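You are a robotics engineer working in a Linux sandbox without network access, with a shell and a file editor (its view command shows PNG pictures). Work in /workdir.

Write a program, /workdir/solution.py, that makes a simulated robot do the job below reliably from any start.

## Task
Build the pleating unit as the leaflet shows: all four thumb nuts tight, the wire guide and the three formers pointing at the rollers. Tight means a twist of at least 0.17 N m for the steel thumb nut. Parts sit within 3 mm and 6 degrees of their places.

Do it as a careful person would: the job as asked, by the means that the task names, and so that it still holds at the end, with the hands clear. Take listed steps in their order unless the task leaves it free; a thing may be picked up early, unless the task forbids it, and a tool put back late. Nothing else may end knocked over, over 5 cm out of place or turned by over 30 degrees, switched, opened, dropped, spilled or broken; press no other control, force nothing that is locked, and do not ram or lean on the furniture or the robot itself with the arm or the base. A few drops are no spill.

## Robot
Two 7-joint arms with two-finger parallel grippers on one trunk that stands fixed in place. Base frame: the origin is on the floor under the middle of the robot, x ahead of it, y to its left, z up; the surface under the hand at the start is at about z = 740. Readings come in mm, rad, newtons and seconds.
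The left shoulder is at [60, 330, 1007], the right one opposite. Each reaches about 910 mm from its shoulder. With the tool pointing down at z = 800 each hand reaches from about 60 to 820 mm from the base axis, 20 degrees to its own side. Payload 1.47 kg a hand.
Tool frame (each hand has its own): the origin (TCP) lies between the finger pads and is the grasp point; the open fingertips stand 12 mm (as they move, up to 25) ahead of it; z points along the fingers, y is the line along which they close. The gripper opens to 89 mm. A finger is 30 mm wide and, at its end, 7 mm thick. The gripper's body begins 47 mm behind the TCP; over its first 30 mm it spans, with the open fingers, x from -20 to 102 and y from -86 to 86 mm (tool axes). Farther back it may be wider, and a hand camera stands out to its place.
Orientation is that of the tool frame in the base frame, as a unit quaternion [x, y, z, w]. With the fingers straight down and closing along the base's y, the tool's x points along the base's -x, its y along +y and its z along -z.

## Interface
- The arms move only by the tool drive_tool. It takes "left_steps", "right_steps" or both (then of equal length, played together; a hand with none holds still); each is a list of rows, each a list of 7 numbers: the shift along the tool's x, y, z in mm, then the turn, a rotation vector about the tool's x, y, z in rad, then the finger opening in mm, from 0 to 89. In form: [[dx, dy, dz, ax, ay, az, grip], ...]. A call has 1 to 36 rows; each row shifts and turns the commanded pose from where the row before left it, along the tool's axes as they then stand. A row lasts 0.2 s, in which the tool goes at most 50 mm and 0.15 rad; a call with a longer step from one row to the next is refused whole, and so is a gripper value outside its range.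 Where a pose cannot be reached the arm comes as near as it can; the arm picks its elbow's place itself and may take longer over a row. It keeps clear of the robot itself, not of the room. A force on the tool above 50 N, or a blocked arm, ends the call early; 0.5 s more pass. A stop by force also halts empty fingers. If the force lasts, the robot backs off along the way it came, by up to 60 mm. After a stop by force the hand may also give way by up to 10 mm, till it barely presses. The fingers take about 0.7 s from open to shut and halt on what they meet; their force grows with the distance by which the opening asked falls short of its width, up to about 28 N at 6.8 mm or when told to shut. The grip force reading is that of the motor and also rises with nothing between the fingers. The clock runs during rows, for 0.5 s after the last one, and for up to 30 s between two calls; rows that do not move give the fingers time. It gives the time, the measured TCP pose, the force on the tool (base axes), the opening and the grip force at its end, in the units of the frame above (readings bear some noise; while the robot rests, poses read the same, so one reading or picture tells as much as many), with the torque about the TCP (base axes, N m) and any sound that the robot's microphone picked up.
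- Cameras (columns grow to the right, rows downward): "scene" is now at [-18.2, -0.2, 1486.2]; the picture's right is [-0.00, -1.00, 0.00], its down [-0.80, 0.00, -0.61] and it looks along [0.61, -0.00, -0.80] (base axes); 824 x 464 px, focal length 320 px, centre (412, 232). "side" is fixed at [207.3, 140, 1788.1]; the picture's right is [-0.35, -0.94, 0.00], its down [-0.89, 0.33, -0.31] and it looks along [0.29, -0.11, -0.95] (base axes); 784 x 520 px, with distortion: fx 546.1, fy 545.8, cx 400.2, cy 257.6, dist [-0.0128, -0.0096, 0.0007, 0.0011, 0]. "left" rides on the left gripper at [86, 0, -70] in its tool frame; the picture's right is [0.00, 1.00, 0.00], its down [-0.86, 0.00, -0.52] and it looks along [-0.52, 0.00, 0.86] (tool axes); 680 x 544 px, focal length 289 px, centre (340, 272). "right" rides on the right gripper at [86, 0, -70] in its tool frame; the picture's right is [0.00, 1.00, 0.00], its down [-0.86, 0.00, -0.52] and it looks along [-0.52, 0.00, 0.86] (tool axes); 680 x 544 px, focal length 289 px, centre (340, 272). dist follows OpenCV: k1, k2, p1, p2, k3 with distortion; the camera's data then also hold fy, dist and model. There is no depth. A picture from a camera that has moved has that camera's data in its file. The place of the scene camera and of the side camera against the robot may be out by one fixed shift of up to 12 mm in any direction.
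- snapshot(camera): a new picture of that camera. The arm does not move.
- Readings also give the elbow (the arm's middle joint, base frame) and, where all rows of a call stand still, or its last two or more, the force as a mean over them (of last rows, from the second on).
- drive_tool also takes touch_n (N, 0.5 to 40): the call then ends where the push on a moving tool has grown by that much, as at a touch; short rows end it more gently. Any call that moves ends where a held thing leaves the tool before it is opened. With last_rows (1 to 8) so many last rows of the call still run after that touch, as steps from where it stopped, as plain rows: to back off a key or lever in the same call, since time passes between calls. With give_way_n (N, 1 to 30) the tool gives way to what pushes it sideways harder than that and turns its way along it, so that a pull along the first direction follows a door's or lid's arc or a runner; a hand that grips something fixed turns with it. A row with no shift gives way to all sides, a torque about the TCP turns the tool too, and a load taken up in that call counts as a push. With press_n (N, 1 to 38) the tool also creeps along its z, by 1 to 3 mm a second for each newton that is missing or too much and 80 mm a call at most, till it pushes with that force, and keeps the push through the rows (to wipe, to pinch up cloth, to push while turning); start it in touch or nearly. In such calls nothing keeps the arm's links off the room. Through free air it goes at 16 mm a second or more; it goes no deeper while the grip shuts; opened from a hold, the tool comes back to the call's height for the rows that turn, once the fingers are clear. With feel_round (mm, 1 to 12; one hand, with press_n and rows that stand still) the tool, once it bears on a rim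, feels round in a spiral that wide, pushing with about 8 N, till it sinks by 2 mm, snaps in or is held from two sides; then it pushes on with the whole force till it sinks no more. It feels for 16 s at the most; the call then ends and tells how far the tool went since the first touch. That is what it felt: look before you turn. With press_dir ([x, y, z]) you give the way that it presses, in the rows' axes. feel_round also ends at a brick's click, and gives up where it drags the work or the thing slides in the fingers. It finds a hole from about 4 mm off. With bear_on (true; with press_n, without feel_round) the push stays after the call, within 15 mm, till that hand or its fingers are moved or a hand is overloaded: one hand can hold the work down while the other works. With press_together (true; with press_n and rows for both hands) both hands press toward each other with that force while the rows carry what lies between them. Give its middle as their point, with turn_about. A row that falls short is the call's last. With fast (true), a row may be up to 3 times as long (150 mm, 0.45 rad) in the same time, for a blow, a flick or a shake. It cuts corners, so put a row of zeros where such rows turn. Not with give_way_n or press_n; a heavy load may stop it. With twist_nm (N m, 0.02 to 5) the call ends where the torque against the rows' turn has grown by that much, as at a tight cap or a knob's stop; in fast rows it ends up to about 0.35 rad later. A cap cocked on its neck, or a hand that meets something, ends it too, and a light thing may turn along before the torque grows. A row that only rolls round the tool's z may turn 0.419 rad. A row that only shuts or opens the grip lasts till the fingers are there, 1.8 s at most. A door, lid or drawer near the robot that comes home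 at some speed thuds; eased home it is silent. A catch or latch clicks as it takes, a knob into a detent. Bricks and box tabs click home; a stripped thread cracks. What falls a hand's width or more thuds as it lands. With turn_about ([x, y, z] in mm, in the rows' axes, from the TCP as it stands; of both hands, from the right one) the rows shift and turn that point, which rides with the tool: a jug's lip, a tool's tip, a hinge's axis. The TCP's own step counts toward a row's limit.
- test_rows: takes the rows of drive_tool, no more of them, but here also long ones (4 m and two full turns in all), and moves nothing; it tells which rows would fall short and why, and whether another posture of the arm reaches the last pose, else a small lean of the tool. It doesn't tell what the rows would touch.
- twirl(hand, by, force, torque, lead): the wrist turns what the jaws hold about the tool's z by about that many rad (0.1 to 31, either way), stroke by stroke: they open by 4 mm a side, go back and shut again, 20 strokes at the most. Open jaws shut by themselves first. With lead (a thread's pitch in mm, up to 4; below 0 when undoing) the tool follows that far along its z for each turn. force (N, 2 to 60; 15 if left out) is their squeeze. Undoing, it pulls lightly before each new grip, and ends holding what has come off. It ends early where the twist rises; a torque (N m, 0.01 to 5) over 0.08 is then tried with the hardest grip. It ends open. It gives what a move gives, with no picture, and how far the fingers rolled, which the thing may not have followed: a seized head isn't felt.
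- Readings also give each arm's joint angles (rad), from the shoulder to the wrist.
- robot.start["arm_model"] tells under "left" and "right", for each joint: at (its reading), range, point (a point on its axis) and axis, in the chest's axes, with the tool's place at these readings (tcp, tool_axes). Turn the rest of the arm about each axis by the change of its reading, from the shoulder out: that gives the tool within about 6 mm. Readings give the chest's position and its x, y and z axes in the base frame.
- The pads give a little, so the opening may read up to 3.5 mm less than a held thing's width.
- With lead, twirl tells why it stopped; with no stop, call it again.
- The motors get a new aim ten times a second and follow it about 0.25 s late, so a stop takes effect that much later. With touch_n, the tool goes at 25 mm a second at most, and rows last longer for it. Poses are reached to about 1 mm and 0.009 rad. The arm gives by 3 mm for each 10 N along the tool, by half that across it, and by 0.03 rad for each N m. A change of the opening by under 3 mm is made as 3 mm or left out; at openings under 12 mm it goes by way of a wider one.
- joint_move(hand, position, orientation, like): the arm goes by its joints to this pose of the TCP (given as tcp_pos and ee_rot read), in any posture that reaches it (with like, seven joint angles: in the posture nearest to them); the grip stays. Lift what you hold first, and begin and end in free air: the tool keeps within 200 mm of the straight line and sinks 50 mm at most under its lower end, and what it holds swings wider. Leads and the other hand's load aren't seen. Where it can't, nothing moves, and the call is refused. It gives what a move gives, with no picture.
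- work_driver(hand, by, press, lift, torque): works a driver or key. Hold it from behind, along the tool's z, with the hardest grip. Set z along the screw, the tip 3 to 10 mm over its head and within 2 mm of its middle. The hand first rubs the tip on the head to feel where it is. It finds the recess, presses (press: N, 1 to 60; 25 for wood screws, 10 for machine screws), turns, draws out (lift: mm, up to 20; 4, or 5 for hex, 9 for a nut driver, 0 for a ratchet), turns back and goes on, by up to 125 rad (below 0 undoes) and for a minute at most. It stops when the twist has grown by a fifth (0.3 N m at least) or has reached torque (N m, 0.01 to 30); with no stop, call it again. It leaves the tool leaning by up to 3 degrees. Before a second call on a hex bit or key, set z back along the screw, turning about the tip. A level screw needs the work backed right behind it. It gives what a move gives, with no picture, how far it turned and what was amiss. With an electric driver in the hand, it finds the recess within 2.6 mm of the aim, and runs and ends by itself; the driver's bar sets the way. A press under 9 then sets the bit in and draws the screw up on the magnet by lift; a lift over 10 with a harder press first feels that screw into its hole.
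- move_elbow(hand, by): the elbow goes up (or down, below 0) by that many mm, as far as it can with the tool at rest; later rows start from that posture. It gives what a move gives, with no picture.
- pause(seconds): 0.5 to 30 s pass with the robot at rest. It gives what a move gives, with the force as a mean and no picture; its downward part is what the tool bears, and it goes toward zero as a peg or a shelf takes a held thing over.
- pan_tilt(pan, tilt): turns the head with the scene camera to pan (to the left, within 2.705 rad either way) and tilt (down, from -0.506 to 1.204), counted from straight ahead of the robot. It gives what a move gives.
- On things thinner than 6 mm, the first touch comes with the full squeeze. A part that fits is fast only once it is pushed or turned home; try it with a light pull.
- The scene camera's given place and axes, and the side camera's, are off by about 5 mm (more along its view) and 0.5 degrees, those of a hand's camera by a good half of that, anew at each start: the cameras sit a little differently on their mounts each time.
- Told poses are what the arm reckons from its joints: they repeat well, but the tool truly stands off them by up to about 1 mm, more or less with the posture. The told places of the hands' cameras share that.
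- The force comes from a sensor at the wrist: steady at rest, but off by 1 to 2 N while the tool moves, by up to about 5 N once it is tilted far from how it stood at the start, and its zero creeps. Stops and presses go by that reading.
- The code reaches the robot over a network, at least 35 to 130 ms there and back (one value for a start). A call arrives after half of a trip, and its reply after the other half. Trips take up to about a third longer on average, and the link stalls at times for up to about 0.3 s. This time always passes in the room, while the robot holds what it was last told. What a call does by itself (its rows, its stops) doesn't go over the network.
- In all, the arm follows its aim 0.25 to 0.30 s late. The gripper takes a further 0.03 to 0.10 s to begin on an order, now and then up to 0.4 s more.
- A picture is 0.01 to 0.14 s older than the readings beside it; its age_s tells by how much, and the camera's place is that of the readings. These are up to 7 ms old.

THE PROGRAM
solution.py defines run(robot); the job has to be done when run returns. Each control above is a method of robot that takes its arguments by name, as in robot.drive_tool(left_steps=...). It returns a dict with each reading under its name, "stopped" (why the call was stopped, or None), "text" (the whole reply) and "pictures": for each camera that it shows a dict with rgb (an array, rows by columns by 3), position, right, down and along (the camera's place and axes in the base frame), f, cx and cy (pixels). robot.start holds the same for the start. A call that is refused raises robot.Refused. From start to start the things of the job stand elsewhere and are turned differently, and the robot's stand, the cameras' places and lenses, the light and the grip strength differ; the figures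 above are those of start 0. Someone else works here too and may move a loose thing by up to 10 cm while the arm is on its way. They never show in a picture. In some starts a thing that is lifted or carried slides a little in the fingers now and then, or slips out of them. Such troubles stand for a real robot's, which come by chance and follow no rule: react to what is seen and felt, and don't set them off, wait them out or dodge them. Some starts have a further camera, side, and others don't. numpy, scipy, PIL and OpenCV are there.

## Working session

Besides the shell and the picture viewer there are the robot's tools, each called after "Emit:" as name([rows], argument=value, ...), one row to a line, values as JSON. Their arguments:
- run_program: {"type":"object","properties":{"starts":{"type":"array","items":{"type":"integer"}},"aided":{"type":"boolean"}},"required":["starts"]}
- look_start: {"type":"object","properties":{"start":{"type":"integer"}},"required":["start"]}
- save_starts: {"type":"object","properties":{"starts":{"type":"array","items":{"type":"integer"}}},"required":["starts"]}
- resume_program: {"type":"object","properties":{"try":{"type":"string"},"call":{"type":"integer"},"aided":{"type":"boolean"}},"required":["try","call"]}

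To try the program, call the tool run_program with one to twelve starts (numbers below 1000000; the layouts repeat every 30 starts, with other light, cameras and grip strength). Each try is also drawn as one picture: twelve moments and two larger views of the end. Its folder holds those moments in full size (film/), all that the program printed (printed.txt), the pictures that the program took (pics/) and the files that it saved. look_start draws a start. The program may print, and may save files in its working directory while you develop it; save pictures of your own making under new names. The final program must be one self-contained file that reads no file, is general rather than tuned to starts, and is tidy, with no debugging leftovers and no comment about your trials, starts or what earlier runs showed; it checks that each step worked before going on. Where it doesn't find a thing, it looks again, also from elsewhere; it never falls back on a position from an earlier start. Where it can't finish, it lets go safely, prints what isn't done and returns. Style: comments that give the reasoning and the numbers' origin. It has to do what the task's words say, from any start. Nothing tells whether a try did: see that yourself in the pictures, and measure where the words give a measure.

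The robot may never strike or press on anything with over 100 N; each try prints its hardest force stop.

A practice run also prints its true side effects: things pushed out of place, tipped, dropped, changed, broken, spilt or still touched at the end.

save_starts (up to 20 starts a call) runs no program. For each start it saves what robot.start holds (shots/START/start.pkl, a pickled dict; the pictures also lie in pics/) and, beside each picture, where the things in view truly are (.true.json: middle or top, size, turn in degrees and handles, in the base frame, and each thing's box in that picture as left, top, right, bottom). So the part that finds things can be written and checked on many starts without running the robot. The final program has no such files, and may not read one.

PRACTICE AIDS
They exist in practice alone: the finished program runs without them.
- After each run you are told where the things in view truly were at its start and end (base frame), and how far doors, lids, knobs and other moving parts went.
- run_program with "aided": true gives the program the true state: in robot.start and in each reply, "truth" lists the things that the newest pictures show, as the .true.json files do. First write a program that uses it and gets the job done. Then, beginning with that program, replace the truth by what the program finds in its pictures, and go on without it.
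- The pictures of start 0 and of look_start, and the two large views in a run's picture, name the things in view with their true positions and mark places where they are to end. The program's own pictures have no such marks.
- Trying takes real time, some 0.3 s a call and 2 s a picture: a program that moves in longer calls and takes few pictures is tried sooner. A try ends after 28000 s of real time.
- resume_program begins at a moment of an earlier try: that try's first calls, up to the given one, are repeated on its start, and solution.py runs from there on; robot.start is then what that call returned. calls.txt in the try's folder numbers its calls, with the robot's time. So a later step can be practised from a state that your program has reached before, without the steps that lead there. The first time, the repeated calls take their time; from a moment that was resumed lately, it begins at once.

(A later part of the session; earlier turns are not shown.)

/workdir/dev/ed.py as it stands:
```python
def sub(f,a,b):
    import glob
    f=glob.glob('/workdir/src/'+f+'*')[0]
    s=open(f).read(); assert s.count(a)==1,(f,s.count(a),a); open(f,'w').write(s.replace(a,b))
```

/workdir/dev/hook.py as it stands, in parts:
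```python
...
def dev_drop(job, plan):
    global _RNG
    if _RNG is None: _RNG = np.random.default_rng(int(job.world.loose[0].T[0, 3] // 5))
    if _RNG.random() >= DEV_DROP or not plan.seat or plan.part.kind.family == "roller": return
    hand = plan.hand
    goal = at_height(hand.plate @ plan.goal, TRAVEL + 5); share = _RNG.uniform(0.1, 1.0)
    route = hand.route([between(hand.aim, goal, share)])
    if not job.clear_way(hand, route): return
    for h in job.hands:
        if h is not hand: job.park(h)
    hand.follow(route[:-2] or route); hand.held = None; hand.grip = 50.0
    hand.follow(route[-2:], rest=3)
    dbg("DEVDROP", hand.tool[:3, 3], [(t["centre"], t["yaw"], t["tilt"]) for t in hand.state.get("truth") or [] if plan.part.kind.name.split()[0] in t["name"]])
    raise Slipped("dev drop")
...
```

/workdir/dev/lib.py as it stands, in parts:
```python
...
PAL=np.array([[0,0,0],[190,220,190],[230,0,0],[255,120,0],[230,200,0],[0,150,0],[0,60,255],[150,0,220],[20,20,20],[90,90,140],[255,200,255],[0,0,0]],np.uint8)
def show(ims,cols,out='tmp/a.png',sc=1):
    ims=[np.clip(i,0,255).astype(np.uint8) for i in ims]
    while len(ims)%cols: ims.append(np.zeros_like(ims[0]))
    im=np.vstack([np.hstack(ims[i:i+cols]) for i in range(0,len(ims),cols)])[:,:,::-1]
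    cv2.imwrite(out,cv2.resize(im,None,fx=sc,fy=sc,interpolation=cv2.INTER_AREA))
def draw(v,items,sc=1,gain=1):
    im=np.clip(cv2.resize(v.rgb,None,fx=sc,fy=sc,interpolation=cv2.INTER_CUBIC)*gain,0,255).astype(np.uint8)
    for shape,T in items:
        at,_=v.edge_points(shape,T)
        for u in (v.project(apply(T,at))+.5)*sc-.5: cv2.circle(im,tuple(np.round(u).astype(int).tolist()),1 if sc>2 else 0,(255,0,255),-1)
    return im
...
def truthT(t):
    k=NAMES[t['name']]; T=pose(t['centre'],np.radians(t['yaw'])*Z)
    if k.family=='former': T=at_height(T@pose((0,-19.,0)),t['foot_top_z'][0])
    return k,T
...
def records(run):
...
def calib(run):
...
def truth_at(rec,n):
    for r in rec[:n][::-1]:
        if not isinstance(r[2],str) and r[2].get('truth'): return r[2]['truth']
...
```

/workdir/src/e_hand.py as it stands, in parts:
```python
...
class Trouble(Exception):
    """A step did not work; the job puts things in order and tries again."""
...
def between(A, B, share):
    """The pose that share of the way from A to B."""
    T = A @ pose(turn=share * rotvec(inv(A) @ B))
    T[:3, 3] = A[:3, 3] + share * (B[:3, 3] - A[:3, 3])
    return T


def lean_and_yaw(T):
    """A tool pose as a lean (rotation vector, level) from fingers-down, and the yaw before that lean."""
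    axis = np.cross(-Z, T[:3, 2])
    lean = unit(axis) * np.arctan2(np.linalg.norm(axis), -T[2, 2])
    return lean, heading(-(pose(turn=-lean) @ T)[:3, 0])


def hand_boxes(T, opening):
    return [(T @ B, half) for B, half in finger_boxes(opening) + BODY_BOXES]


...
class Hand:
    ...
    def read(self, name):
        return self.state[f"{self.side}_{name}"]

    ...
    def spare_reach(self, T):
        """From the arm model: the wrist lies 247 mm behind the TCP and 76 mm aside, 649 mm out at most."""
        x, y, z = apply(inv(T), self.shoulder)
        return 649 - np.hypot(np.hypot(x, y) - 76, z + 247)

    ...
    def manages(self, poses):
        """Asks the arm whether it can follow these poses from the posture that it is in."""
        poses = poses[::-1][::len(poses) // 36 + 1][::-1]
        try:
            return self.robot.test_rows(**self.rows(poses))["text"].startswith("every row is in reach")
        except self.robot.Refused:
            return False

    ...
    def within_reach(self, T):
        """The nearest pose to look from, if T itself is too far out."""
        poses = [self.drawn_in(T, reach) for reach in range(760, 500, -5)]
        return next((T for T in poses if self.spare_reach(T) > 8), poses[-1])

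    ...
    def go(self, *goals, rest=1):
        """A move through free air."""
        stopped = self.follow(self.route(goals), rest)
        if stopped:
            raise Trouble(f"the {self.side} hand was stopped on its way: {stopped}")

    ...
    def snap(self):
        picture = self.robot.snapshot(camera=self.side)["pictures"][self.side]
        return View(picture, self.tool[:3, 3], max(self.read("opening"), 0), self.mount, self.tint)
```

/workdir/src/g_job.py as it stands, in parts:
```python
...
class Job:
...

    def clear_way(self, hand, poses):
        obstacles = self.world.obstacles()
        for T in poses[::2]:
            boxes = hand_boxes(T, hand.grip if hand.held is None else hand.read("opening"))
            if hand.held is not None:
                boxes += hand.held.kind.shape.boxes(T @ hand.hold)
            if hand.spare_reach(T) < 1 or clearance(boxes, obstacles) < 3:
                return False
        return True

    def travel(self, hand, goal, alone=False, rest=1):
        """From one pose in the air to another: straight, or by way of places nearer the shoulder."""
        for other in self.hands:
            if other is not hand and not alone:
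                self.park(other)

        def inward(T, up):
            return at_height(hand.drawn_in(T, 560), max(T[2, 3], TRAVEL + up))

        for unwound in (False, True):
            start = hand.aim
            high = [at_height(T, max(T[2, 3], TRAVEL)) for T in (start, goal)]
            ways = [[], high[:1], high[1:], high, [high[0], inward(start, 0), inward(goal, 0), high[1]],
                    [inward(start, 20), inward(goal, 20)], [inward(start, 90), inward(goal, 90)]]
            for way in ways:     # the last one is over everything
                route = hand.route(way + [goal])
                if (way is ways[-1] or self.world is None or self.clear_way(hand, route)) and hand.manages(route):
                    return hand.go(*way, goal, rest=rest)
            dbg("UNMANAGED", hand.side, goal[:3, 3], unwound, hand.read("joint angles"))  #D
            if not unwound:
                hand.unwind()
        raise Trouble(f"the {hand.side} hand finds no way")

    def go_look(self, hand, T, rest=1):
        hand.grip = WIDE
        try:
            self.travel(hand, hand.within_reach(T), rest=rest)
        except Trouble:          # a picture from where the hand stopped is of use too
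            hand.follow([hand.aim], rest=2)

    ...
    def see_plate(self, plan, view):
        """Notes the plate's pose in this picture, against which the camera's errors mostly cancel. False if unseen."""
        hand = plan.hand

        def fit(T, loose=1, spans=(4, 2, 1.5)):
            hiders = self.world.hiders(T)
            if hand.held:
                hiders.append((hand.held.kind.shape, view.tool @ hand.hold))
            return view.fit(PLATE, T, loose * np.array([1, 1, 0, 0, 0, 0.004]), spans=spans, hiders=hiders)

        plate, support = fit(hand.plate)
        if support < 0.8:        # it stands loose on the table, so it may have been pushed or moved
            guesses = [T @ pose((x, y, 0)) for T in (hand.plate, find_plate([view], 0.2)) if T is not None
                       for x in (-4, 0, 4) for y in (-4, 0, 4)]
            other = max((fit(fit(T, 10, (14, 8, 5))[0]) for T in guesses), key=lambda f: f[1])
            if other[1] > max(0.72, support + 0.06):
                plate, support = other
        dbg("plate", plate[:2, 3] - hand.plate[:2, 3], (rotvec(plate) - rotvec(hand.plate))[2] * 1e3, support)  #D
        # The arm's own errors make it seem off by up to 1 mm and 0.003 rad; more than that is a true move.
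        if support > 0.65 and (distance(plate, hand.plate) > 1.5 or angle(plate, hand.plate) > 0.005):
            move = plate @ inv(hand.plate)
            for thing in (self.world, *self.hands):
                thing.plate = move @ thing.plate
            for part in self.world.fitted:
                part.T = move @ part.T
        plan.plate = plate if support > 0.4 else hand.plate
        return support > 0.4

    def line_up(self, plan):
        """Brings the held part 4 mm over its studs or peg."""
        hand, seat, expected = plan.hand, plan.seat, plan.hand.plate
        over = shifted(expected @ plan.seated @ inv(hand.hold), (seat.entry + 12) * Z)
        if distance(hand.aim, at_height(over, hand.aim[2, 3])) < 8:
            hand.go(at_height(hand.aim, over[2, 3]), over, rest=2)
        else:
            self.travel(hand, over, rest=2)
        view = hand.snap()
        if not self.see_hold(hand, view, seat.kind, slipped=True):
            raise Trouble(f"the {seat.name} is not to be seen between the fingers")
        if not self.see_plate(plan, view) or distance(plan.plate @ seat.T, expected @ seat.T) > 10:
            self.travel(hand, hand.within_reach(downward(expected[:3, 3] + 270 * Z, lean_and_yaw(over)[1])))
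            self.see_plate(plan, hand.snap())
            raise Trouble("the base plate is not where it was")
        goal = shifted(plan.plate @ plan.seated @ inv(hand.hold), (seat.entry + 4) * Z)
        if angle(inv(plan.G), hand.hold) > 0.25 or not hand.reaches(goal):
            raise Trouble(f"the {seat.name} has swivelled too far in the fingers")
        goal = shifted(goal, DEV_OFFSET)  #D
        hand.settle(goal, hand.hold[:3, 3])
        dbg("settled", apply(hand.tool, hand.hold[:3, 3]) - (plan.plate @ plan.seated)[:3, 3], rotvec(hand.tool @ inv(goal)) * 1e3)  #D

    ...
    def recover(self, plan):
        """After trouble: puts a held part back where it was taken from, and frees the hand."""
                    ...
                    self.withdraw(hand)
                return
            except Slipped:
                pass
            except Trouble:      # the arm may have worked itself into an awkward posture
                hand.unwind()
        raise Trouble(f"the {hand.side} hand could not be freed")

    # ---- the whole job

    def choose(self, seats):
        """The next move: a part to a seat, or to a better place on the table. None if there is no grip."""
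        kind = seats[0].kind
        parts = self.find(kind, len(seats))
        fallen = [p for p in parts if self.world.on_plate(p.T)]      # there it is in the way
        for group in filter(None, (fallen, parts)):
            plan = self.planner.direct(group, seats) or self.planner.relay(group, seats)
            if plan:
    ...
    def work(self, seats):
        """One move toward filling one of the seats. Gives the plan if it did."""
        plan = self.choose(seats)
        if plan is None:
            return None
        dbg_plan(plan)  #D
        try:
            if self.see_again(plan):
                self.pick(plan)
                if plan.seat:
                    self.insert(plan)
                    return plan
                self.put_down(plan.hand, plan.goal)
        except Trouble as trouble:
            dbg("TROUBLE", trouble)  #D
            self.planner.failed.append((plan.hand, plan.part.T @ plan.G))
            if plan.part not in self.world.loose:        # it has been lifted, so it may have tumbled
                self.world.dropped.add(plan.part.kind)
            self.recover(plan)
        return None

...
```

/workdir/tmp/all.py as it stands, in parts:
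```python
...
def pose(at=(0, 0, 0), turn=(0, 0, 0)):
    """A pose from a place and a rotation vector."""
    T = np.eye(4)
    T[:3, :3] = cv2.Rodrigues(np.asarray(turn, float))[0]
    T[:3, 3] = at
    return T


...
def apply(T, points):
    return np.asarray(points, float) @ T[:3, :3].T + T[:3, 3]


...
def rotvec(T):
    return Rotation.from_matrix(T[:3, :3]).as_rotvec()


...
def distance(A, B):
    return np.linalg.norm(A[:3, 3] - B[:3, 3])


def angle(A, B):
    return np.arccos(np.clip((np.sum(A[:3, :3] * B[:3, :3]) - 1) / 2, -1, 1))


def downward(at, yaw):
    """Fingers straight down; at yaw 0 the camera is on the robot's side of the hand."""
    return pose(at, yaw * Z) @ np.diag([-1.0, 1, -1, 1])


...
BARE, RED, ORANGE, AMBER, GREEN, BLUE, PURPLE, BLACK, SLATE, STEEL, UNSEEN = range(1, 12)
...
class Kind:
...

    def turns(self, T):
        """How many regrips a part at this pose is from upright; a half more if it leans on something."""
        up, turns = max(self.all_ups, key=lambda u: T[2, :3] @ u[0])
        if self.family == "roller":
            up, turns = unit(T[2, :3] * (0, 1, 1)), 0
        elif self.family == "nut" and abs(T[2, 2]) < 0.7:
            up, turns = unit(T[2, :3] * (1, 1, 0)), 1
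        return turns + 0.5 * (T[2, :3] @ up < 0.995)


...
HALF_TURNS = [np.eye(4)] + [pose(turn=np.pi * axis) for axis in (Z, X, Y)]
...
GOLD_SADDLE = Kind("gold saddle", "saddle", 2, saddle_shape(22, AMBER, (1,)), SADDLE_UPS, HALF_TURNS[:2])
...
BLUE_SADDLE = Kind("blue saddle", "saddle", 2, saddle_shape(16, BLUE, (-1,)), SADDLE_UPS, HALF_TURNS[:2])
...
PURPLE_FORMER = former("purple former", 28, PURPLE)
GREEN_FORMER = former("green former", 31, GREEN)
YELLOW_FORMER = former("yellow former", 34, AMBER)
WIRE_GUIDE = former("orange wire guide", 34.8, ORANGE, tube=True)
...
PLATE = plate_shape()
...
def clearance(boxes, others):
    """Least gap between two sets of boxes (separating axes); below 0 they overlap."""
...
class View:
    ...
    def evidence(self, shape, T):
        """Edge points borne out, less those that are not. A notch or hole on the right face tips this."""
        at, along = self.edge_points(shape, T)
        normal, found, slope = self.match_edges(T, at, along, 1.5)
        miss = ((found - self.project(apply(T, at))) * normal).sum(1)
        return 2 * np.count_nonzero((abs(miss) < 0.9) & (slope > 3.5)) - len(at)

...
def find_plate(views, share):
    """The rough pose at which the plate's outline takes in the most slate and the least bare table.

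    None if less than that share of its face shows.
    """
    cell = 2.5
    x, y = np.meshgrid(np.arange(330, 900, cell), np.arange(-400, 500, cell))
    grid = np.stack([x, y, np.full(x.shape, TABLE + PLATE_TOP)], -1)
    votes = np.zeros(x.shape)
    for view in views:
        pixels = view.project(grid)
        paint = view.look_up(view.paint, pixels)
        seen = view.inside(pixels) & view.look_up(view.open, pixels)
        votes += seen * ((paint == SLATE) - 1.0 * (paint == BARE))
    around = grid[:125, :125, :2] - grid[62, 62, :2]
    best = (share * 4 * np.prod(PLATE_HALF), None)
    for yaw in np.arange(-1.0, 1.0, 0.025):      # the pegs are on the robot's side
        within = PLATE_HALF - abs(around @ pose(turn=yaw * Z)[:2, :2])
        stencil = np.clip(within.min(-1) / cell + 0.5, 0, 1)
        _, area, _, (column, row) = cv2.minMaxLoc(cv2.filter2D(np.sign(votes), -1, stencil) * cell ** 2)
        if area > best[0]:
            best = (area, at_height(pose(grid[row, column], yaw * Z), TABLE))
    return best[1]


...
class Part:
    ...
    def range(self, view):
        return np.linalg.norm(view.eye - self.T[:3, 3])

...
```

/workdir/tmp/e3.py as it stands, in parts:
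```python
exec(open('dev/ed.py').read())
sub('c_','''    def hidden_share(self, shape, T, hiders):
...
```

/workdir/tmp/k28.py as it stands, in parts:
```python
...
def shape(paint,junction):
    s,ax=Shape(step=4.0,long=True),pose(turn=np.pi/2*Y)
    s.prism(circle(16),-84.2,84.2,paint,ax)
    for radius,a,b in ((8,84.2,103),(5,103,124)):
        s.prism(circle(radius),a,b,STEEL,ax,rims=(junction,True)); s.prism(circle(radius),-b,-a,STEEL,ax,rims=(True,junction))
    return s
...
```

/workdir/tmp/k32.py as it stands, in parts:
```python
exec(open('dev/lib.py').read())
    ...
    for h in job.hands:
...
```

```bash
cd /workdir && awk '/PLAN orange/{f=1} f' runs/020_start50/log.txt | grep -v "   fit" | cut -c1-200 | head -75
```

```text
[668 t=1683] PLAN orange wire guide [ 638. -263.  740.] turns 0.0 q 0.82 right w 23.6 open 41.6 lean 0.0 G [ 0.   0.  41.9] cost 0.01 -> orange wire guide drop 0
[671 t=1687]    again [-0.43 -0.27  0.  ] 0.01 0.84 False True
[676 t=1694] gripped orange wire guide 24.0 23.6 [ 0.35 -0.2   0.  ] [0.5, -0.2, -0.6]
[677 t=1694] hold [-0.3   0.1   0.18] [0.33 5.15 0.92] 0.92
[680 t=1698] STOP drive_tool stopped in row 10 (right hand): the force on the tool passed its limit at 56 N (the readings are from after the stop); the commanded pose is now the measured one
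[680 t=1698] TROUBLE the right hand was stopped on its way: stopped in row 10 (right hand): the force on the tool passed its limit at 56 N (the readings are from after the stop); the commanded pose is
[692 t=1713] PLAN orange wire guide [ 638. -263.  740.] turns 0.0 q 0.82 right w 23.6 open 41.6 lean 7.5 G [ 0.   10.97 47.11] cost 0.84 -> orange wire guide drop 0
[695 t=1718]    again [-0.13 -0.1   0.  ] 0.0 0.83 False True
[700 t=1727] gripped orange wire guide 24.0 23.6 [-0.41  0.03 -0.03] [0.7, -0.3, -0.8]
[701 t=1727] hold [0.06 0.17 0.2 ] [0.65 6.73 0.43] 0.84
[705 t=1733] hold [-0.06 -0.01  0.11] [0.22 1.04 0.51] 0.86
[705 t=1733] plate [-0.15  0.52] -0.78 0.42
[710 t=1743] STOP drive_tool stopped in row 5 (right hand): the force on the tool passed its limit at 52 N (the readings are from after the stop); the commanded pose is now the measured one
[710 t=1743] TROUBLE the hand was stopped while lining up
[722 t=1759] PLAN orange wire guide [ 638. -266.  740.] turns 0.0 q 0.82 right w 23.6 open 41.6 lean 7.5 G [  0.   -11.23  49.1 ] cost 1.16 -> orange wire guide drop 0
[725 t=1763]    again [ 0.34 -0.04  0.  ] 0.0 0.83 False True
[730 t=1772] gripped orange wire guide 24.0 23.6 [0.47 0.51 0.46] [0.1, -0.3, -0.7]
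[731 t=1772] hold [0.09 0.18 0.08] [ 0.47 10.52  0.5 ] 0.86
[735 t=1778] hold [ 0.26  0.   -0.35] [0.45 4.05 0.83] 0.89
[735 t=1778] plate [ 0.36 -0.31] -0.36 0.34
[738 t=1781] plate [ 0.59 -0.35] -0.99 0.38
[738 t=1781] TROUBLE the base plate is not where it was
[749 t=1796] PLAN orange wire guide [ 639. -266.  740.] turns 0.0 q 0.85 right w 23.6 open 41.6 lean 30.0 G [  0.   -14.03  41.71] cost 1.58 -> orange wire guide drop 0
[752 t=1801]    again [0.21 0.4  0.  ] 0.01 0.86 False True
[757 t=1810] gripped orange wire guide 24.0 23.6 [ 0.27 -0.25  0.28] [0.3, -0.4, -0.9]
[758 t=1810] hold [0.18 0.04 0.01] [-0.46  8.94  0.15] 0.87
[761 t=1816] TROUBLE the right hand was stopped on its way: it fell short
[772 t=1830] PLAN orange wire guide [ 623. -269.  748.] turns 1.0 q 0.88 right w 23.6 open 41.6 lean 12.48 G [  0.   -17.53  47.77] cost 1.03 -> orange wire guide drop 0
[775 t=1835]    again [-1.1   0.39  0.  ] 0.01 0.82 False True
[780 t=1844] gripped orange wire guide 24.0 23.6 [ 0.12 -0.26 -0.19] [0.4, -0.3, -0.8]
[781 t=1844] hold [0.   0.1  0.33] [0.27 1.58 0.21] 0.85
[785 t=1850] hold [ 0.01  0.05 -0.16] [0.06 2.73 0.08] 0.46
[785 t=1850] TROUBLE the orange wire guide is not to be seen between the fingers
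[797 t=1867] PLAN orange wire guide [ 625. -268.  740.] turns 0.0 q 0.82 right w 23.6 open 41.6 lean 7.5 G [  0.   -10.32  42.16] cost 0.79 -> orange wire guide drop 0
[800 t=1872]    again [ 0.94 -0.38  0.  ] 0.0 0.83 False True
[805 t=1880] gripped orange wire guide 24.0 23.6 [-0.47  0.03 -0.41] [0.3, -0.4, -1.0]
[806 t=1880] hold [-0.13  0.04 -0.27] [-0.13  8.51 -0.23] 0.91
[810 t=1886] hold [ 0.29  0.2  -0.15] [ 0.19 -2.63 -0.25] 0.66
[810 t=1886] plate [-0.2   0.22] -0.09 0.31
[813 t=1889] plate [-0.12 -0.07] 0.03 0.31
[813 t=1889] TROUBLE the base plate is not where it was
[824 t=1904] PLAN orange wire guide [ 618. -268.  740.] turns 0.0 q 0.82 right w 23.6 open 41.6 lean 15.0 G [ 0.    8.27 48.27] cost 0.84 -> orange wire guide drop 0
[827 t=1910]    again [-0.63  0.16  0.  ] 0.0 0.83 False True
[832 t=1920] gripped orange wire guide 24.0 23.6 [0.27 0.58 0.  ] [0.6, -0.3, -1.1]
[833 t=1920] hold [-1.87 -0.08  0.58] [-0.89 -2.75 -0.92] 0.77
[837 t=1926] hold [0.51 0.19 0.11] [0.16 1.88 0.09] 0.53
[837 t=1926] plate [-0.15 -0.3 ] 0.36 0.24
[840 t=1929] plate [-0.79  0.2 ] 0.96 0.36
[840 t=1929] TROUBLE the base plate is not where it was
[851 t=1944] PLAN orange wire guide [ 603. -268.  740.] turns 0.0 q 0.8 right w 23.6 open 41.6 lean 0.0 G [ 0.   0.  41.9] cost 0.01 -> orange wire guide drop 0
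[854 t=1948]    again [0.11 0.08 0.  ] 0.01 0.81 False True
[859 t=1957] gripped orange wire guide 24.0 23.6 [-0.54  0.55 -0.2 ] [0.4, -0.2, -1.1]
[860 t=1957] hold [-0.31  0.05  0.2 ] [ 0.05  7.67 -0.16] 0.88
[864 t=1962] hold [-0.02  0.14  0.19] [0.24 2.85 0.19] 0.72
[864 t=1962] plate [ 0.23 -0.1 ] -0.11 0.42
[870 t=1974] settled [ 0.53 -0.57 18.41] [ 0.31 -0.52 -5.61]
[871 t=1976]    down to 8.2 height 14.41 [-0.3, -3.6, -0.2] [0.03, 0.01, -0.16]
[873 t=1978] hold [0.07 0.03 0.39] [ 0.12 12.62 -0.06] 0.65
[873 t=1978] plate [0.06 0.05] 0.1 0.28
[876 t=1981] plate [-0.25 -0.26] 1.26 0.31
[876 t=1981] TROUBLE the base plate is not where it was
[887 t=1996] PLAN orange wire guide [ 606. -267.  740.] turns 0.0 q 0.82 right w 23.6 open 41.6 lean 22.5 G [  0.   -10.6   42.98] cost 1.19 -> orange wire guide drop 0
[890 t=2002]    again [ 0.14 -0.31  0.  ] 0.0 0.87 False True
[895 t=2010] gripped orange wire guide 24.0 23.6 [-0.59 -0.19 -0.16] [0.4, -0.5, -1.2]
[896 t=2010] hold [0.58 0.09 0.01] [-0.33 10.01  0.9 ] 0.91
[900 t=2015] hold [ 0.35  0.02 -0.07] [-0.31  3.01  0.62] 0.85
[900 t=2015] plate [-0.05 -0.24] 0.1 0.25
[903 t=2019] plate [ 0.18 -0.18] 0.15 0.25
[903 t=2019] TROUBLE the base plate is not where it was
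[914 t=2035] PLAN orange wire guide [ 609. -264.  741.] turns 0.5 q 0.87 right w 23.6 open 41.6 lean 10.83 G [ 0.    8.27 48.27] cost 0.62 -> orange wire guide drop 0
[917 t=2041]    again [-3.27 -2.   -0.72] 0.1 0.82 False True
[922 t=2050] gripped orange wire guide 24.0 23.6 [0.06 0.   0.06] [0.3, -0.3, -1.1]
[923 t=2050] hold [-0.39  0.1   0.03] [0.37 8.28 0.34] 0.9
[927 t=2056] hold [-0.37  0.02 -0.04] [-0.02  0.27 -0.04] 0.52
[927 t=2056] TROUBLE the orange wire guide is not to be seen between the fingers
```

```bash
cd /workdir && cat > tmp/k33.py <<'E'
exec(open('dev/lib.py').read())
run=sys.argv[1]; start,rec=records(run)
for n in range(int(sys.argv[2]),int(sys.argv[3])+1):
    nm,k,r=rec[n-1]
    if isinstance(r,str): print(n,nm,r); continue
    if nm=='test_rows': print(n,nm,r['text'][:100]); continue
    if nm=='snapshot': print(n,nm,r['file']); continue
    h=k.get('hand') or ('left' if 'left_steps' in k else 'right')
    T=pose(r[h+'_tcp_pos'],Rotation.from_quat(r[h+'_ee_rot']).as_rotvec()); lean,yaw=lean_and_yaw(T)
    print(n,nm,h,len(k.get(h+'_steps',[])),r[h+'_tcp_pos'],'lean',lean[:2],'yaw',round(yaw,2),'F',r[h+'_wrist_force'],'q',np.array(r[h+'_joint angles']),'elb',r[h+'_elbow'],(r['stopped'] or '')[:60])
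    if len(sys.argv)>4 and n==int(sys.argv[4]):
        print(r['text'][:400]); T=prev
        for s in k[h+'_steps']:
            T=T@pose(s[:3],s[3:6]); print('     ',T[:3,3],round(lean_and_yaw(T)[1],2))
    prev=T
E
python tmp/k33.py 020_start50 676 682 680; grep -E "\] plate" runs/020_start50/log.txt | head -1;  grep -E "green former is not|PLAN green" -A0 runs/020_start50/log.txt | cut -c1-200
```

```text
676 drive_tool right 1 [637.4, -263.2, 781.9] lean [-0. -0.] yaw -2.97 F [0.5, -0.2, -0.6] q [ 0.2   0.61 -0.1   1.76  0.08  0.78 -0.1 ] elb [267.0, -293.0, 1217.9] 
677 snapshot /workdir/runs/020_start50/pics/733_right.png
678 drive_tool right 5 [637.4, -263.6, 905.8] lean [-0. -0.] yaw -2.97 F [0.5, -0.4, -1.1] q [ 0.2   0.43 -0.11  1.66  0.05  1.06 -0.09] elb [225.9, -301.1, 1252.1] 
679 test_rows every row is in reach
680 drive_tool right 14 [590.9, -25.6, 862.1] lean [-0.02 -0.03] yaw 3.13 F [1.0, -0.6, -1.1] q [ 0.58  0.56 -0.07  1.58  0.01  0.98  0.53] elb [230.1, -222.0, 1226.9] stopped in row 10 (right hand): the force on the tool passed
time: 1698.2
left_tcp_pos: [360.2, 440.6, 1009.4]
left_ee_rot: [0.708, -0.706, 0.0, 0.0]
left_wrist_force: [0.4, -0.1, -1.3]
left_torque: [-0.03, 0.04, 0.02]
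left_opening: 88.8
left_gripper_force: 0.1
left_joint angles: [-0.265, -0.545, -0.072, 2.417, -0.038, 1.267, -1.881]
left_elbow: [-44.0, 305.8, 1285.0]
right_tcp_pos: [590.9, -25.6, 862.1]
right_ee_rot: [1.0, -0.004, 0.016, 0.008]
right_wrist
      [ 635.77 -257.07  904.16] -2.97
      [ 631.26 -239.02  899.64] -2.98
      [ 624.45 -211.75  892.81] -3.0
      [ 615.91 -177.56  884.24] -3.01
      [ 606.22 -138.77  874.52] -3.03
      [595.96 -97.67 864.22] -3.05
      [585.69 -56.57 853.92] -3.07
      [576.   -17.78 844.2 ] -3.09
      [567.46  16.41 835.63] -3.11
      [560.65  43.68 828.8 ] -3.12
      [556.14  61.73 824.28] -3.13
      [554.51  68.26 822.64] -3.14
      [554.51  68.26 822.64] -3.14
      [554.51  68.26 822.64] -3.14
681 drive_tool right 2 [590.6, -26.0, 901.4] lean [-0.02 -0.03] yaw 3.14 F [0.5, 0.2, -1.6] q [ 0.59  0.52 -0.07  1.53 -0.    1.07  0.53] elb [221.0, -227.1, 1235.0] 
682 test_rows every row is in reach
[42 t=59] plate [602.37   0.7 ] leaflet [800.37   5.7 ] rack [604.64 336.83] n 16
[515 t=1455] PLAN green former [ 588. -313.  740.] turns 0.0 q 0.85 right w 23.6 open 41.6 lean 0.0 G [ 0.   0.  38.1] cost 0.09 -> green former drop 0
--
[528 t=1471] TROUBLE the green former is not to be seen between the fingers
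[553 t=1506] PLAN green former [ 601. -318.  740.] turns 0.0 q 0.86 right w 23.6 open 41.6 lean 0.0 G [ 0.   0.  38.1] cost 0.08 -> green former drop 0
--
[566 t=1525] TROUBLE the green former is not to be seen between the fingers
[581 t=1547] PLAN green former [ 622. -330.  740.] turns 0.0 q 0.81 right w 23.6 open 41.6 lean 0.0 G [ 0.   0.  38.1] cost 0.08 -> green former drop 0
--
[594 t=1568] TROUBLE the green former is not to be seen between the fingers
[622 t=1619] PLAN green former [ 641. -340.  740.] turns 0.0 q 0.92 right w 23.6 open 41.6 lean 0.0 G [ 0.   0.  38.1] cost 0.08 -> green former drop 0
```

```bash
cd /workdir && awk '/PLAN green/{f=1} /PLAN yellow/{f=0} f' runs/020_start50/log.txt | cut -c1-170 | head -40; python - <<'E'
import cv2,numpy as np
ims=[cv2.imread(f'/workdir/runs/020_start50/fit{n:03d}.jpg') for n in (524,528,785)]+[cv2.imread(f'/workdir/runs/020_start43/fit{n:03d}.jpg') for n in (595,600,610)]
ims=[i[200:1000,330:1030] for i in ims]
cv2.imwrite('/workdir/tmp/a.png',cv2.resize(np.vstack([np.hstack(ims[:3]),np.hstack(ims[3:])]),None,fx=.75,fy=.75,interpolation=cv2.INTER_AREA))
E
```

```text
[515 t=1455] PLAN green former [ 588. -313.  740.] turns 0.0 q 0.85 right w 23.6 open 41.6 lean 0.0 G [ 0.   0.  38.1] cost 0.09 -> green former drop 0
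[518 t=1458]    again [-0.03  0.75  0.  ] 0.01 0.85 False True
[523 t=1466] gripped green former 24.0 23.6 [-0.45 -0.58 -0.3 ] [0.4, 0.2, -0.7]
[524 t=1466]    fit 0.87 0.96
[524 t=1466] hold [0.15 0.09 0.76] [0.03 7.96 0.15] 0.87
[528 t=1471]    fit 0.46 0.49
[528 t=1471] hold [0.09 0.04 3.08] [ 0.06 -0.5  -0.07] 0.46
[528 t=1471] TROUBLE the green former is not to be seen between the fingers
[553 t=1506] PLAN green former [ 601. -318.  740.] turns 0.0 q 0.86 right w 23.6 open 41.6 lean 0.0 G [ 0.   0.  38.1] cost 0.08 -> green former drop 0
[556 t=1513]    again [ 0.06 -0.41  0.  ] 0.01 0.83 False True
[561 t=1520] gripped green former 24.0 23.6 [-0.11 -0.47 -0.5 ] [0.6, 0.1, -0.9]
[562 t=1520]    fit 0.86 0.97
[562 t=1520] hold [0.79 0.21 0.81] [0.26 4.11 0.35] 0.86
[566 t=1525]    fit 0.49 0.73
[566 t=1525] hold [-0.59 -0.16 -0.15] [ -0.23 101.02  -0.1 ] 0.49
[566 t=1525] TROUBLE the green former is not to be seen between the fingers
[581 t=1547] PLAN green former [ 622. -330.  740.] turns 0.0 q 0.81 right w 23.6 open 41.6 lean 0.0 G [ 0.   0.  38.1] cost 0.08 -> green former drop 0
[584 t=1556]    again [-0.42 -0.13  0.  ] 0.0 0.85 False True
[589 t=1562] gripped green former 24.0 23.6 [-0.26  0.25  0.1 ] [0.4, -0.3, -0.7]
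[590 t=1562]    fit 0.87 0.96
[590 t=1562] hold [0.14 0.13 0.66] [0.03 8.12 0.12] 0.87
[594 t=1568]    fit 0.37 -0.02
[594 t=1568] hold [0.01 0.09 0.22] [0.1  0.58 0.19] 0.37
[594 t=1568] TROUBLE the green former is not to be seen between the fingers
[622 t=1619] PLAN green former [ 641. -340.  740.] turns 0.0 q 0.92 right w 23.6 open 41.6 lean 0.0 G [ 0.   0.  38.1] cost 0.08 -> green former drop 0
[625 t=1624]    again [-0.55  0.76  0.  ] 0.01 0.87 False True
[630 t=1631] gripped green former 24.0 23.6 [ 0.23 -0.28  0.6 ] [0.4, -0.2, -0.8]
[631 t=1631]    fit 0.87 0.97
[631 t=1631] hold [0.48 0.12 0.66] [ 0.07  5.19 -0.1 ] 0.87
[635 t=1637]    fit 0.9 0.97
[635 t=1637] hold [ 0.2  -0.   -0.15] [-0.08 -4.37  0.19] 0.9
[635 t=1637] plate [1.17 1.58] 7.99 0.92
[638 t=1643] settled [ 0.11 -0.24 18.29] [-4.01  1.16 -5.78]
[639 t=1646]    down to 8.2 height 7.89 [0.4, -0.3, -1.2] [0.04, 0.06, 0.02]
[640 t=1649]    down to -2 height -0.61 [-0.5, -0.8, 1.8] [0.05, 0.06, 0.02]
[645 t=1653] plate [-0.46  0.16] -1.22 0.92
[645 t=1653]    fit 0.9 0.87
[645 t=1653] seat green former [ 0.16 -0.11 -0.28] -0.21 0.9
```

View /workdir/tmp/a.png

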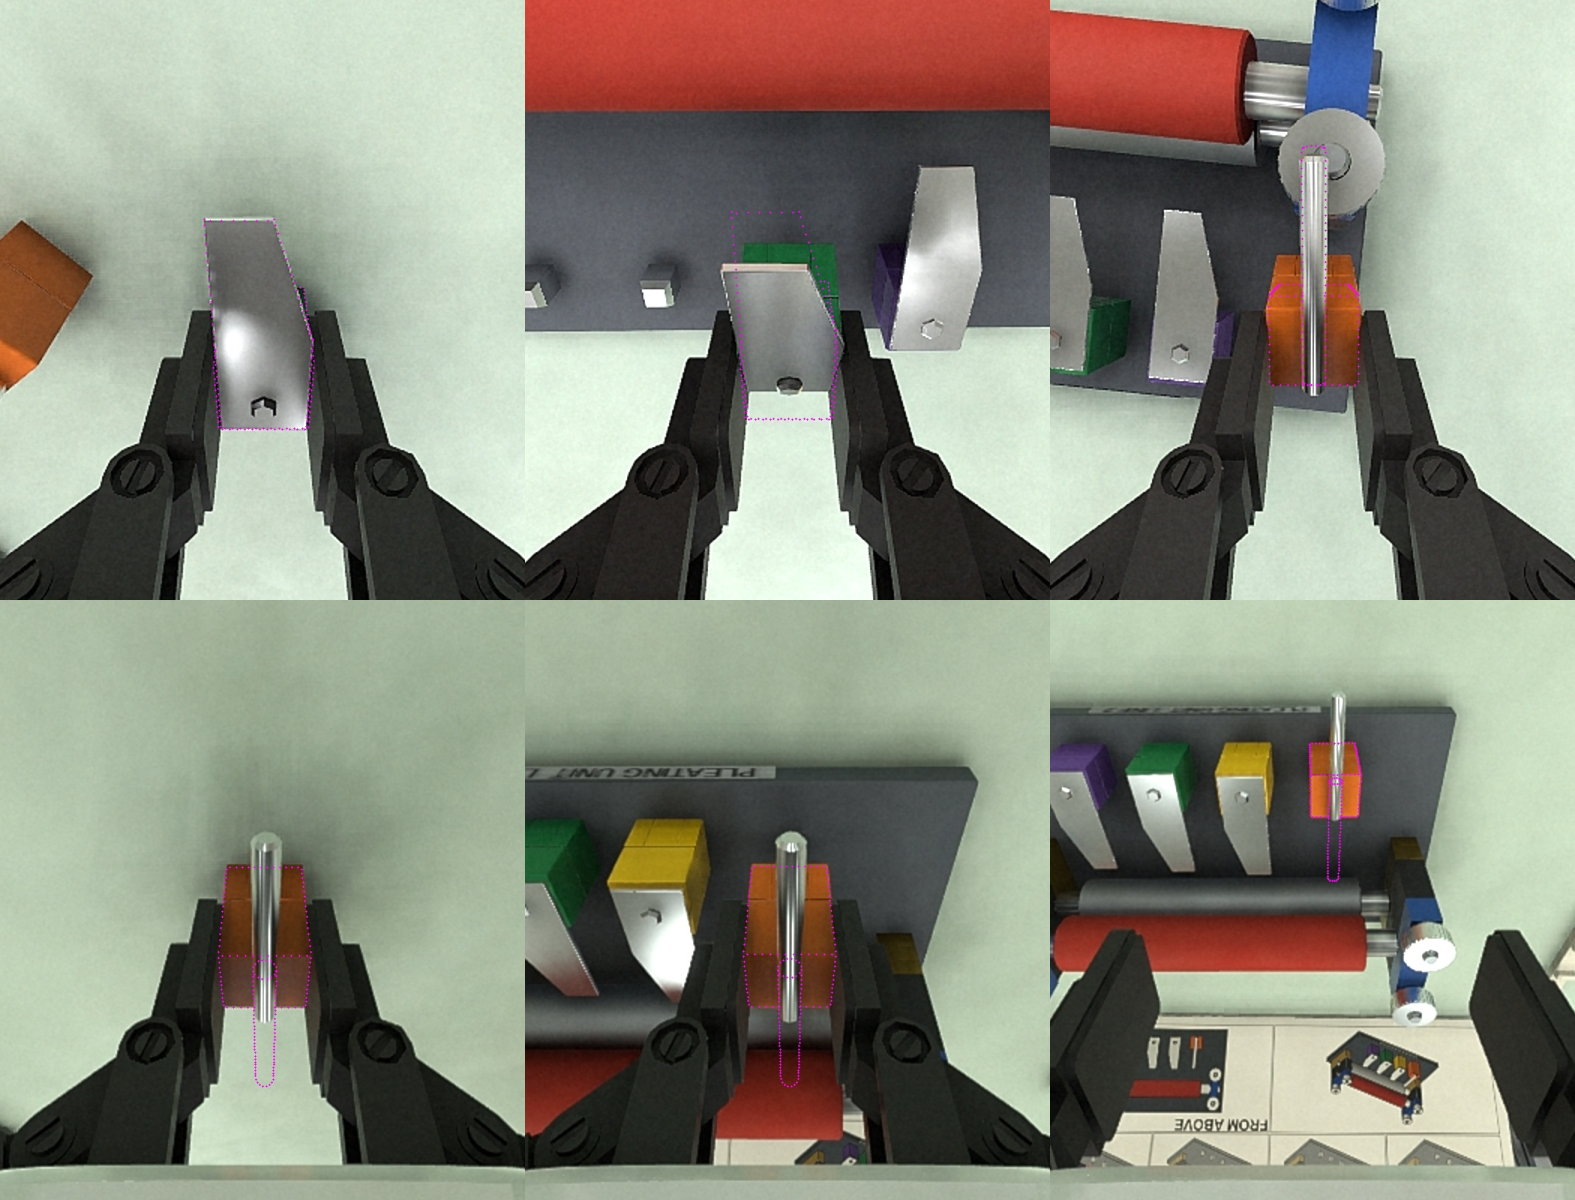

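```bash
cd /workdir && python - <<'E'
exec(open('dev/ed.py').read())
sub('g_','''    def clear_way(self, hand, poses):
        obstacles = self.world.obstacles()
        for T in poses[::2]:
            boxes = hand_boxes(T, hand.grip if hand.held is None else hand.read("opening"))
            if hand.held is not None:
                boxes += hand.held.kind.shape.boxes(T @ hand.hold)
            if hand.spare_reach(T) < 1 or clearance(boxes, obstacles) < 3:
                return False
        return True
''','''    def clear_way(self, hand, route, margin):
        """Whether hand and load keep that far from everything, checked every 8 mm: less than a nut is wide."""
        obstacles = self.world.obstacles()
        boxes = hand_boxes(np.eye(4), hand.read("opening"))
        boxes += hand.held.kind.shape.boxes(hand.hold) if hand.held else hand_boxes(np.eye(4), hand.grip)
        for A, B in zip([hand.aim] + route, route):
            count = int(max(distance(A, B) / 8, angle(A, B) / 0.07)) + 1
            for T in (between(A, B, (i + 1) / count) for i in range(count)):
                if hand.spare_reach(T) < 1 or clearance([(T @ P, half) for P, half in boxes], obstacles) < margin:
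                    return False
        return True
''')
sub('g_','''            for way in ways:     # the last one is over everything
                route = hand.route(way + [goal])
                if (way is ways[-1] or self.world is None or self.clear_way(hand, route)) and hand.manages(route):
                    return hand.go(*way, goal, rest=rest)
''','''            # A short cut needs room, as the arm lags and cuts corners at speed. The last way is over everything.
            for way, margin in zip(ways, (20, 20, 20, 2, 2, 10, -np.inf)):
                route = hand.route(way + [goal])
                if (self.world is None or self.clear_way(hand, route, margin)) and hand.manages(route):
                    return hand.go(*way, goal, rest=rest)
''')
E
sed -i 's/job.clear_way(hand, route)/job.clear_way(hand, route, 10)/' dev/hook.py
cat > tmp/k34.py <<'E'
exec(open('dev/lib.py').read())
run='020_start50'; job,V,rec=calib(run)
ims=[]
for n in (738,813,876):
    v=V[n](); P=find_plate([v],.2); print(n,None if P is None else (P[:2,3],rotvec(P)[2]))
    ims.append(draw(v,[(PLATE,P)] if P is not None else [])); ims.append(PAL[v.paint])
show(ims[0::2]+ims[1::2],3,sc=.75)
E
python tmp/k34.py
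```

```text
738 None
813 None
876 None
```

View /workdir/tmp/a.png

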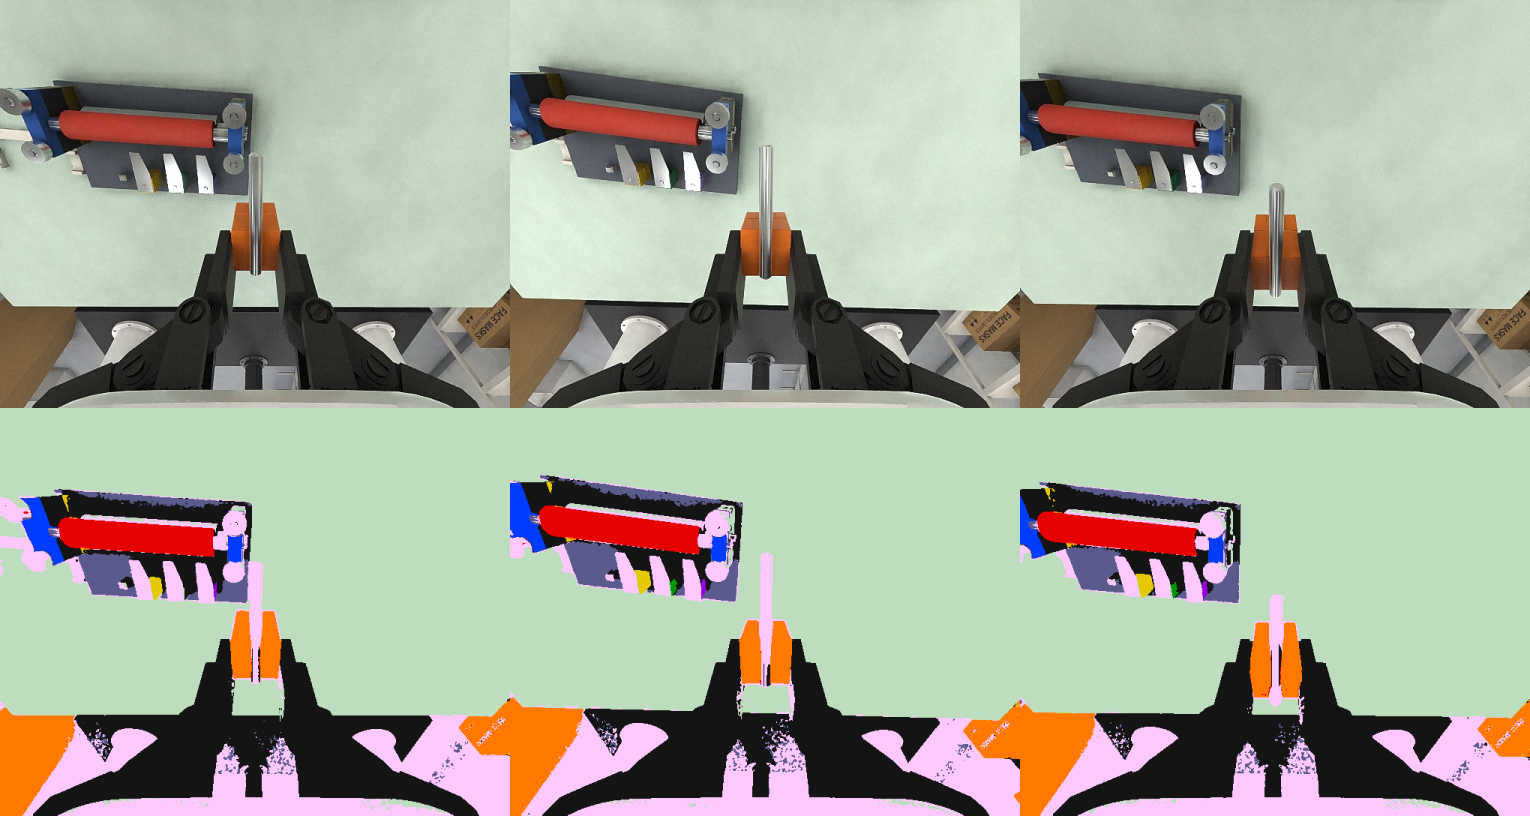

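```bash
cd /workdir && python - <<'E'
exec(open('dev/ed.py').read())
sub('d_',"""        votes += seen * ((paint == SLATE) - 1.0 * (paint == BARE))
""","""        votes += seen * ((paint == SLATE) + 0.7 * (paint == BLACK) - (paint == BARE))    # in shadow, slate is black
""")
sub('d_',"cv2.filter2D(np.sign(votes), -1, stencil)","cv2.filter2D(np.clip(votes, -1, 1), -1, stencil)")
sub('g_',"""        plan.plate = plate if support > 0.4 else hand.plate
        return support > 0.4
""","""        seen = support > 0.55    # a grainy picture alone bears out up to 0.45 of any edges
        plan.plate = plate if seen else hand.plate
        return seen
""")
sub('g_',"""            self.travel(hand, hand.within_reach(downward(expected[:3, 3] + 270 * Z, lean_and_yaw(over)[1])))
            self.see_plate(plan, hand.snap())
""","")
sub('g_','''    # ---- the whole job
''','''    def check_plate(self, plan):
        """Makes sure of the plate's place, as the trouble may have pushed it or come of its being moved."""
        hand = plan.hand
        for yaw in (0.5, 1.0, 1.5, 0.75, 1.25):
            self.go_look(hand, downward(self.world.plate[:3, 3] + 270 * Z, hand.sign * yaw * np.pi), rest=2)
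            view = hand.snap()
            if self.see_plate(plan, view):
                return self.world.read(view)
        raise Trouble("the base plate is no longer to be found")

    # ---- the whole job
''')
sub('g_',"""            if plan.part not in self.world.loose:        # it has been lifted, so it may have tumbled
                self.world.dropped.add(plan.part.kind)
            self.recover(plan)
""","""            lifted = plan.part not in self.world.loose
            if lifted:           # it may have tumbled
                self.world.dropped.add(plan.part.kind)
            self.recover(plan)
            if lifted:
                self.check_plate(plan)
""")
# lookalikes
sub('b_','''    def turns(self, T):''','''    def lookalikes(self, T):
        """T, and the poses that only a former's blade or tube tells from it."""
        return [T @ pose(turn=k * np.pi / 2 * Z) for k in range(4 if self.family == "former" else 1)]

    def turns(self, T):''')
E
python tmp/k34.py; (python tmp/k32.py 0 > tmp/o1 2>&1 &)
cat > tmp/k35.py <<'E'
# how well do wrong-way poses separate from the right one in held / seat views?
exec(open('dev/lib.py').read())
import io
R={}
for run in sys.argv[1:]:
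    job,V,rec=calib(run); L=open(f'runs/{run}/log.txt').read().splitlines(); grip=False
    for l in L:
        if 'gripped' in l: grip=True
        m=re.match(r'\[(\d+) t=\d+\] (hold|seat)',l)
        if not m: continue
        n=int(m[1]); v=V[n](); what='grip' if grip else m[2]; grip=False
        tip=apply(v.tool,(0,0,20)); tr=truth_at(rec,n)
        t=min(tr,key=lambda t:np.linalg.norm((t['centre']-tip)*(1,1,.3 if what=='seat' else 1))); kind,T=truthT(t)
        if t['tilt']>2 or kind not in (WIRE_GUIDE,YELLOW_FORMER,GREEN_FORMER,PURPLE_FORMER,GOLD_SADDLE,BLUE_SADDLE): continue
        T,s=v.fit(kind.shape,T,(1,1,1,.01,.01,.02),spans=(4,2.5,1.5))
        alt=kind.lookalikes(T)[1:] if kind.family=='former' else [T@HALF_TURNS[2]]
        f=[v.fit(kind.shape,A,(.5,.5,.5,.01,.01,.02),spans=(2,1.5)) for A in alt]
        R.setdefault((kind.name,what),[]).append((s,s-max(x[1] for x in f),v.evidence(kind.shape,T)-max(v.evidence(kind.shape,x[0]) for x in f)))
for k,r in sorted(R.items()):
    r=np.array(r); print(k,len(r),'support',np.percentile(r[:,0],[0,50]),'margin',np.percentile(r[:,1],[0,10,50]),'evid',np.percentile(r[:,2],[0,10,50]))
E
python tmp/k35.py 016_start10 016_start14 016_start16 016_start27 017_start1 017_start2 017_start3 017_start44 019_start4 019_start6 019_start7 019_start9; sleep 20; cat tmp/o1
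```

```text
738 (array([595., 140.]), np.float64(-0.04999999999999915))
813 (array([597.5, 182.5]), np.float64(-0.07499999999999918))
876 (array([597.5, 187.5]), np.float64(-0.07499999999999918))
('blue saddle', 'grip') 30 support [0.76 0.94] margin [0.03 0.03 0.07] evid [ 0.   3.9 16. ]
('blue saddle', 'hold') 34 support [0.64 0.93] margin [0.02 0.04 0.07] evid [-6.  8. 14.]
('blue saddle', 'seat') 27 support [0.67 0.89] margin [0.05 0.07 0.09] evid [-2.  17.2 24. ]
('gold saddle', 'grip') 28 support [0.43 0.96] margin [-0.01  0.    0.02] evid [-2.   3.4 11. ]
('gold saddle', 'hold') 31 support [0.42 0.93] margin [0.02 0.02 0.04] evid [-6. 12. 16.]
('gold saddle', 'seat') 23 support [0.84 0.9 ] margin [-0.07 -0.05 -0.03] evid [-26.  -11.6  -6. ]
('green former', 'grip') 14 support [0.7  0.84] margin [0.25 0.27 0.42] evid [ 82.   83.9 118.5]
('green former', 'hold') 14 support [0.71 0.86] margin [0.21 0.34 0.44] evid [ 70.   95.8 126.5]
('green former', 'seat') 12 support [0.83 0.93] margin [0.12 0.29 0.35] evid [34. 80. 96.]
('orange wire guide', 'grip') 15 support [0.37 0.8 ] margin [0.01 0.13 0.21] evid [20. 30. 80.]
('orange wire guide', 'hold') 15 support [0.42 0.81] margin [0.04 0.1  0.21] evid [11. 32. 72.]
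('orange wire guide', 'seat') 11 support [0.75 0.87] margin [0.07 0.18 0.22] evid [23. 60. 81.]
('purple former', 'grip') 15 support [0.26 0.85] margin [0.13 0.32 0.38] evid [ 51.   81.6 105. ]
('purple former', 'hold') 16 support [0.8  0.86] margin [0.39 0.41 0.45] evid [111.  121.5 131. ]
('purple former', 'seat') 14 support [0.81 0.91] margin [0.25 0.27 0.39] evid [ 71.   78.6 109. ]
('yellow former', 'grip') 13 support [0.42 0.81] margin [0.05 0.23 0.3 ] evid [37.  78.2 97. ]
('yellow former', 'hold') 14 support [0.68 0.83] margin [0.23 0.25 0.34] evid [ 70.   73.7 106. ]
('yellow former', 'seat') 11 support [0.65 0.88] margin [0.19 0.2  0.3 ] evid [47. 61. 93.]
012_start0 [0.85, 0.01, 0.17] | 012_start5 [0.85, 0.01, 0.01] | 013_start0 [0.85, 0.01, 0.06] | 013_start5 [0.85, 0.01, 0.02] | 014_start10 [0.85, 0.02, 0.01] | 014_start16 [0.85, 0.01, 0.04] | 016_start10 [0.85, 0.01, 0.01] | 016_start16 [0.85, 0.02, 0.03] | 017_start1 [0.85, 0.01, 0.04] | 017_start3 [0.85, 0.01, 0.02] | 019_start4 [0.85, 0.95, 0.05, 0.02] | 019_start7 [0.85, 0.01, 0.05] | 
```

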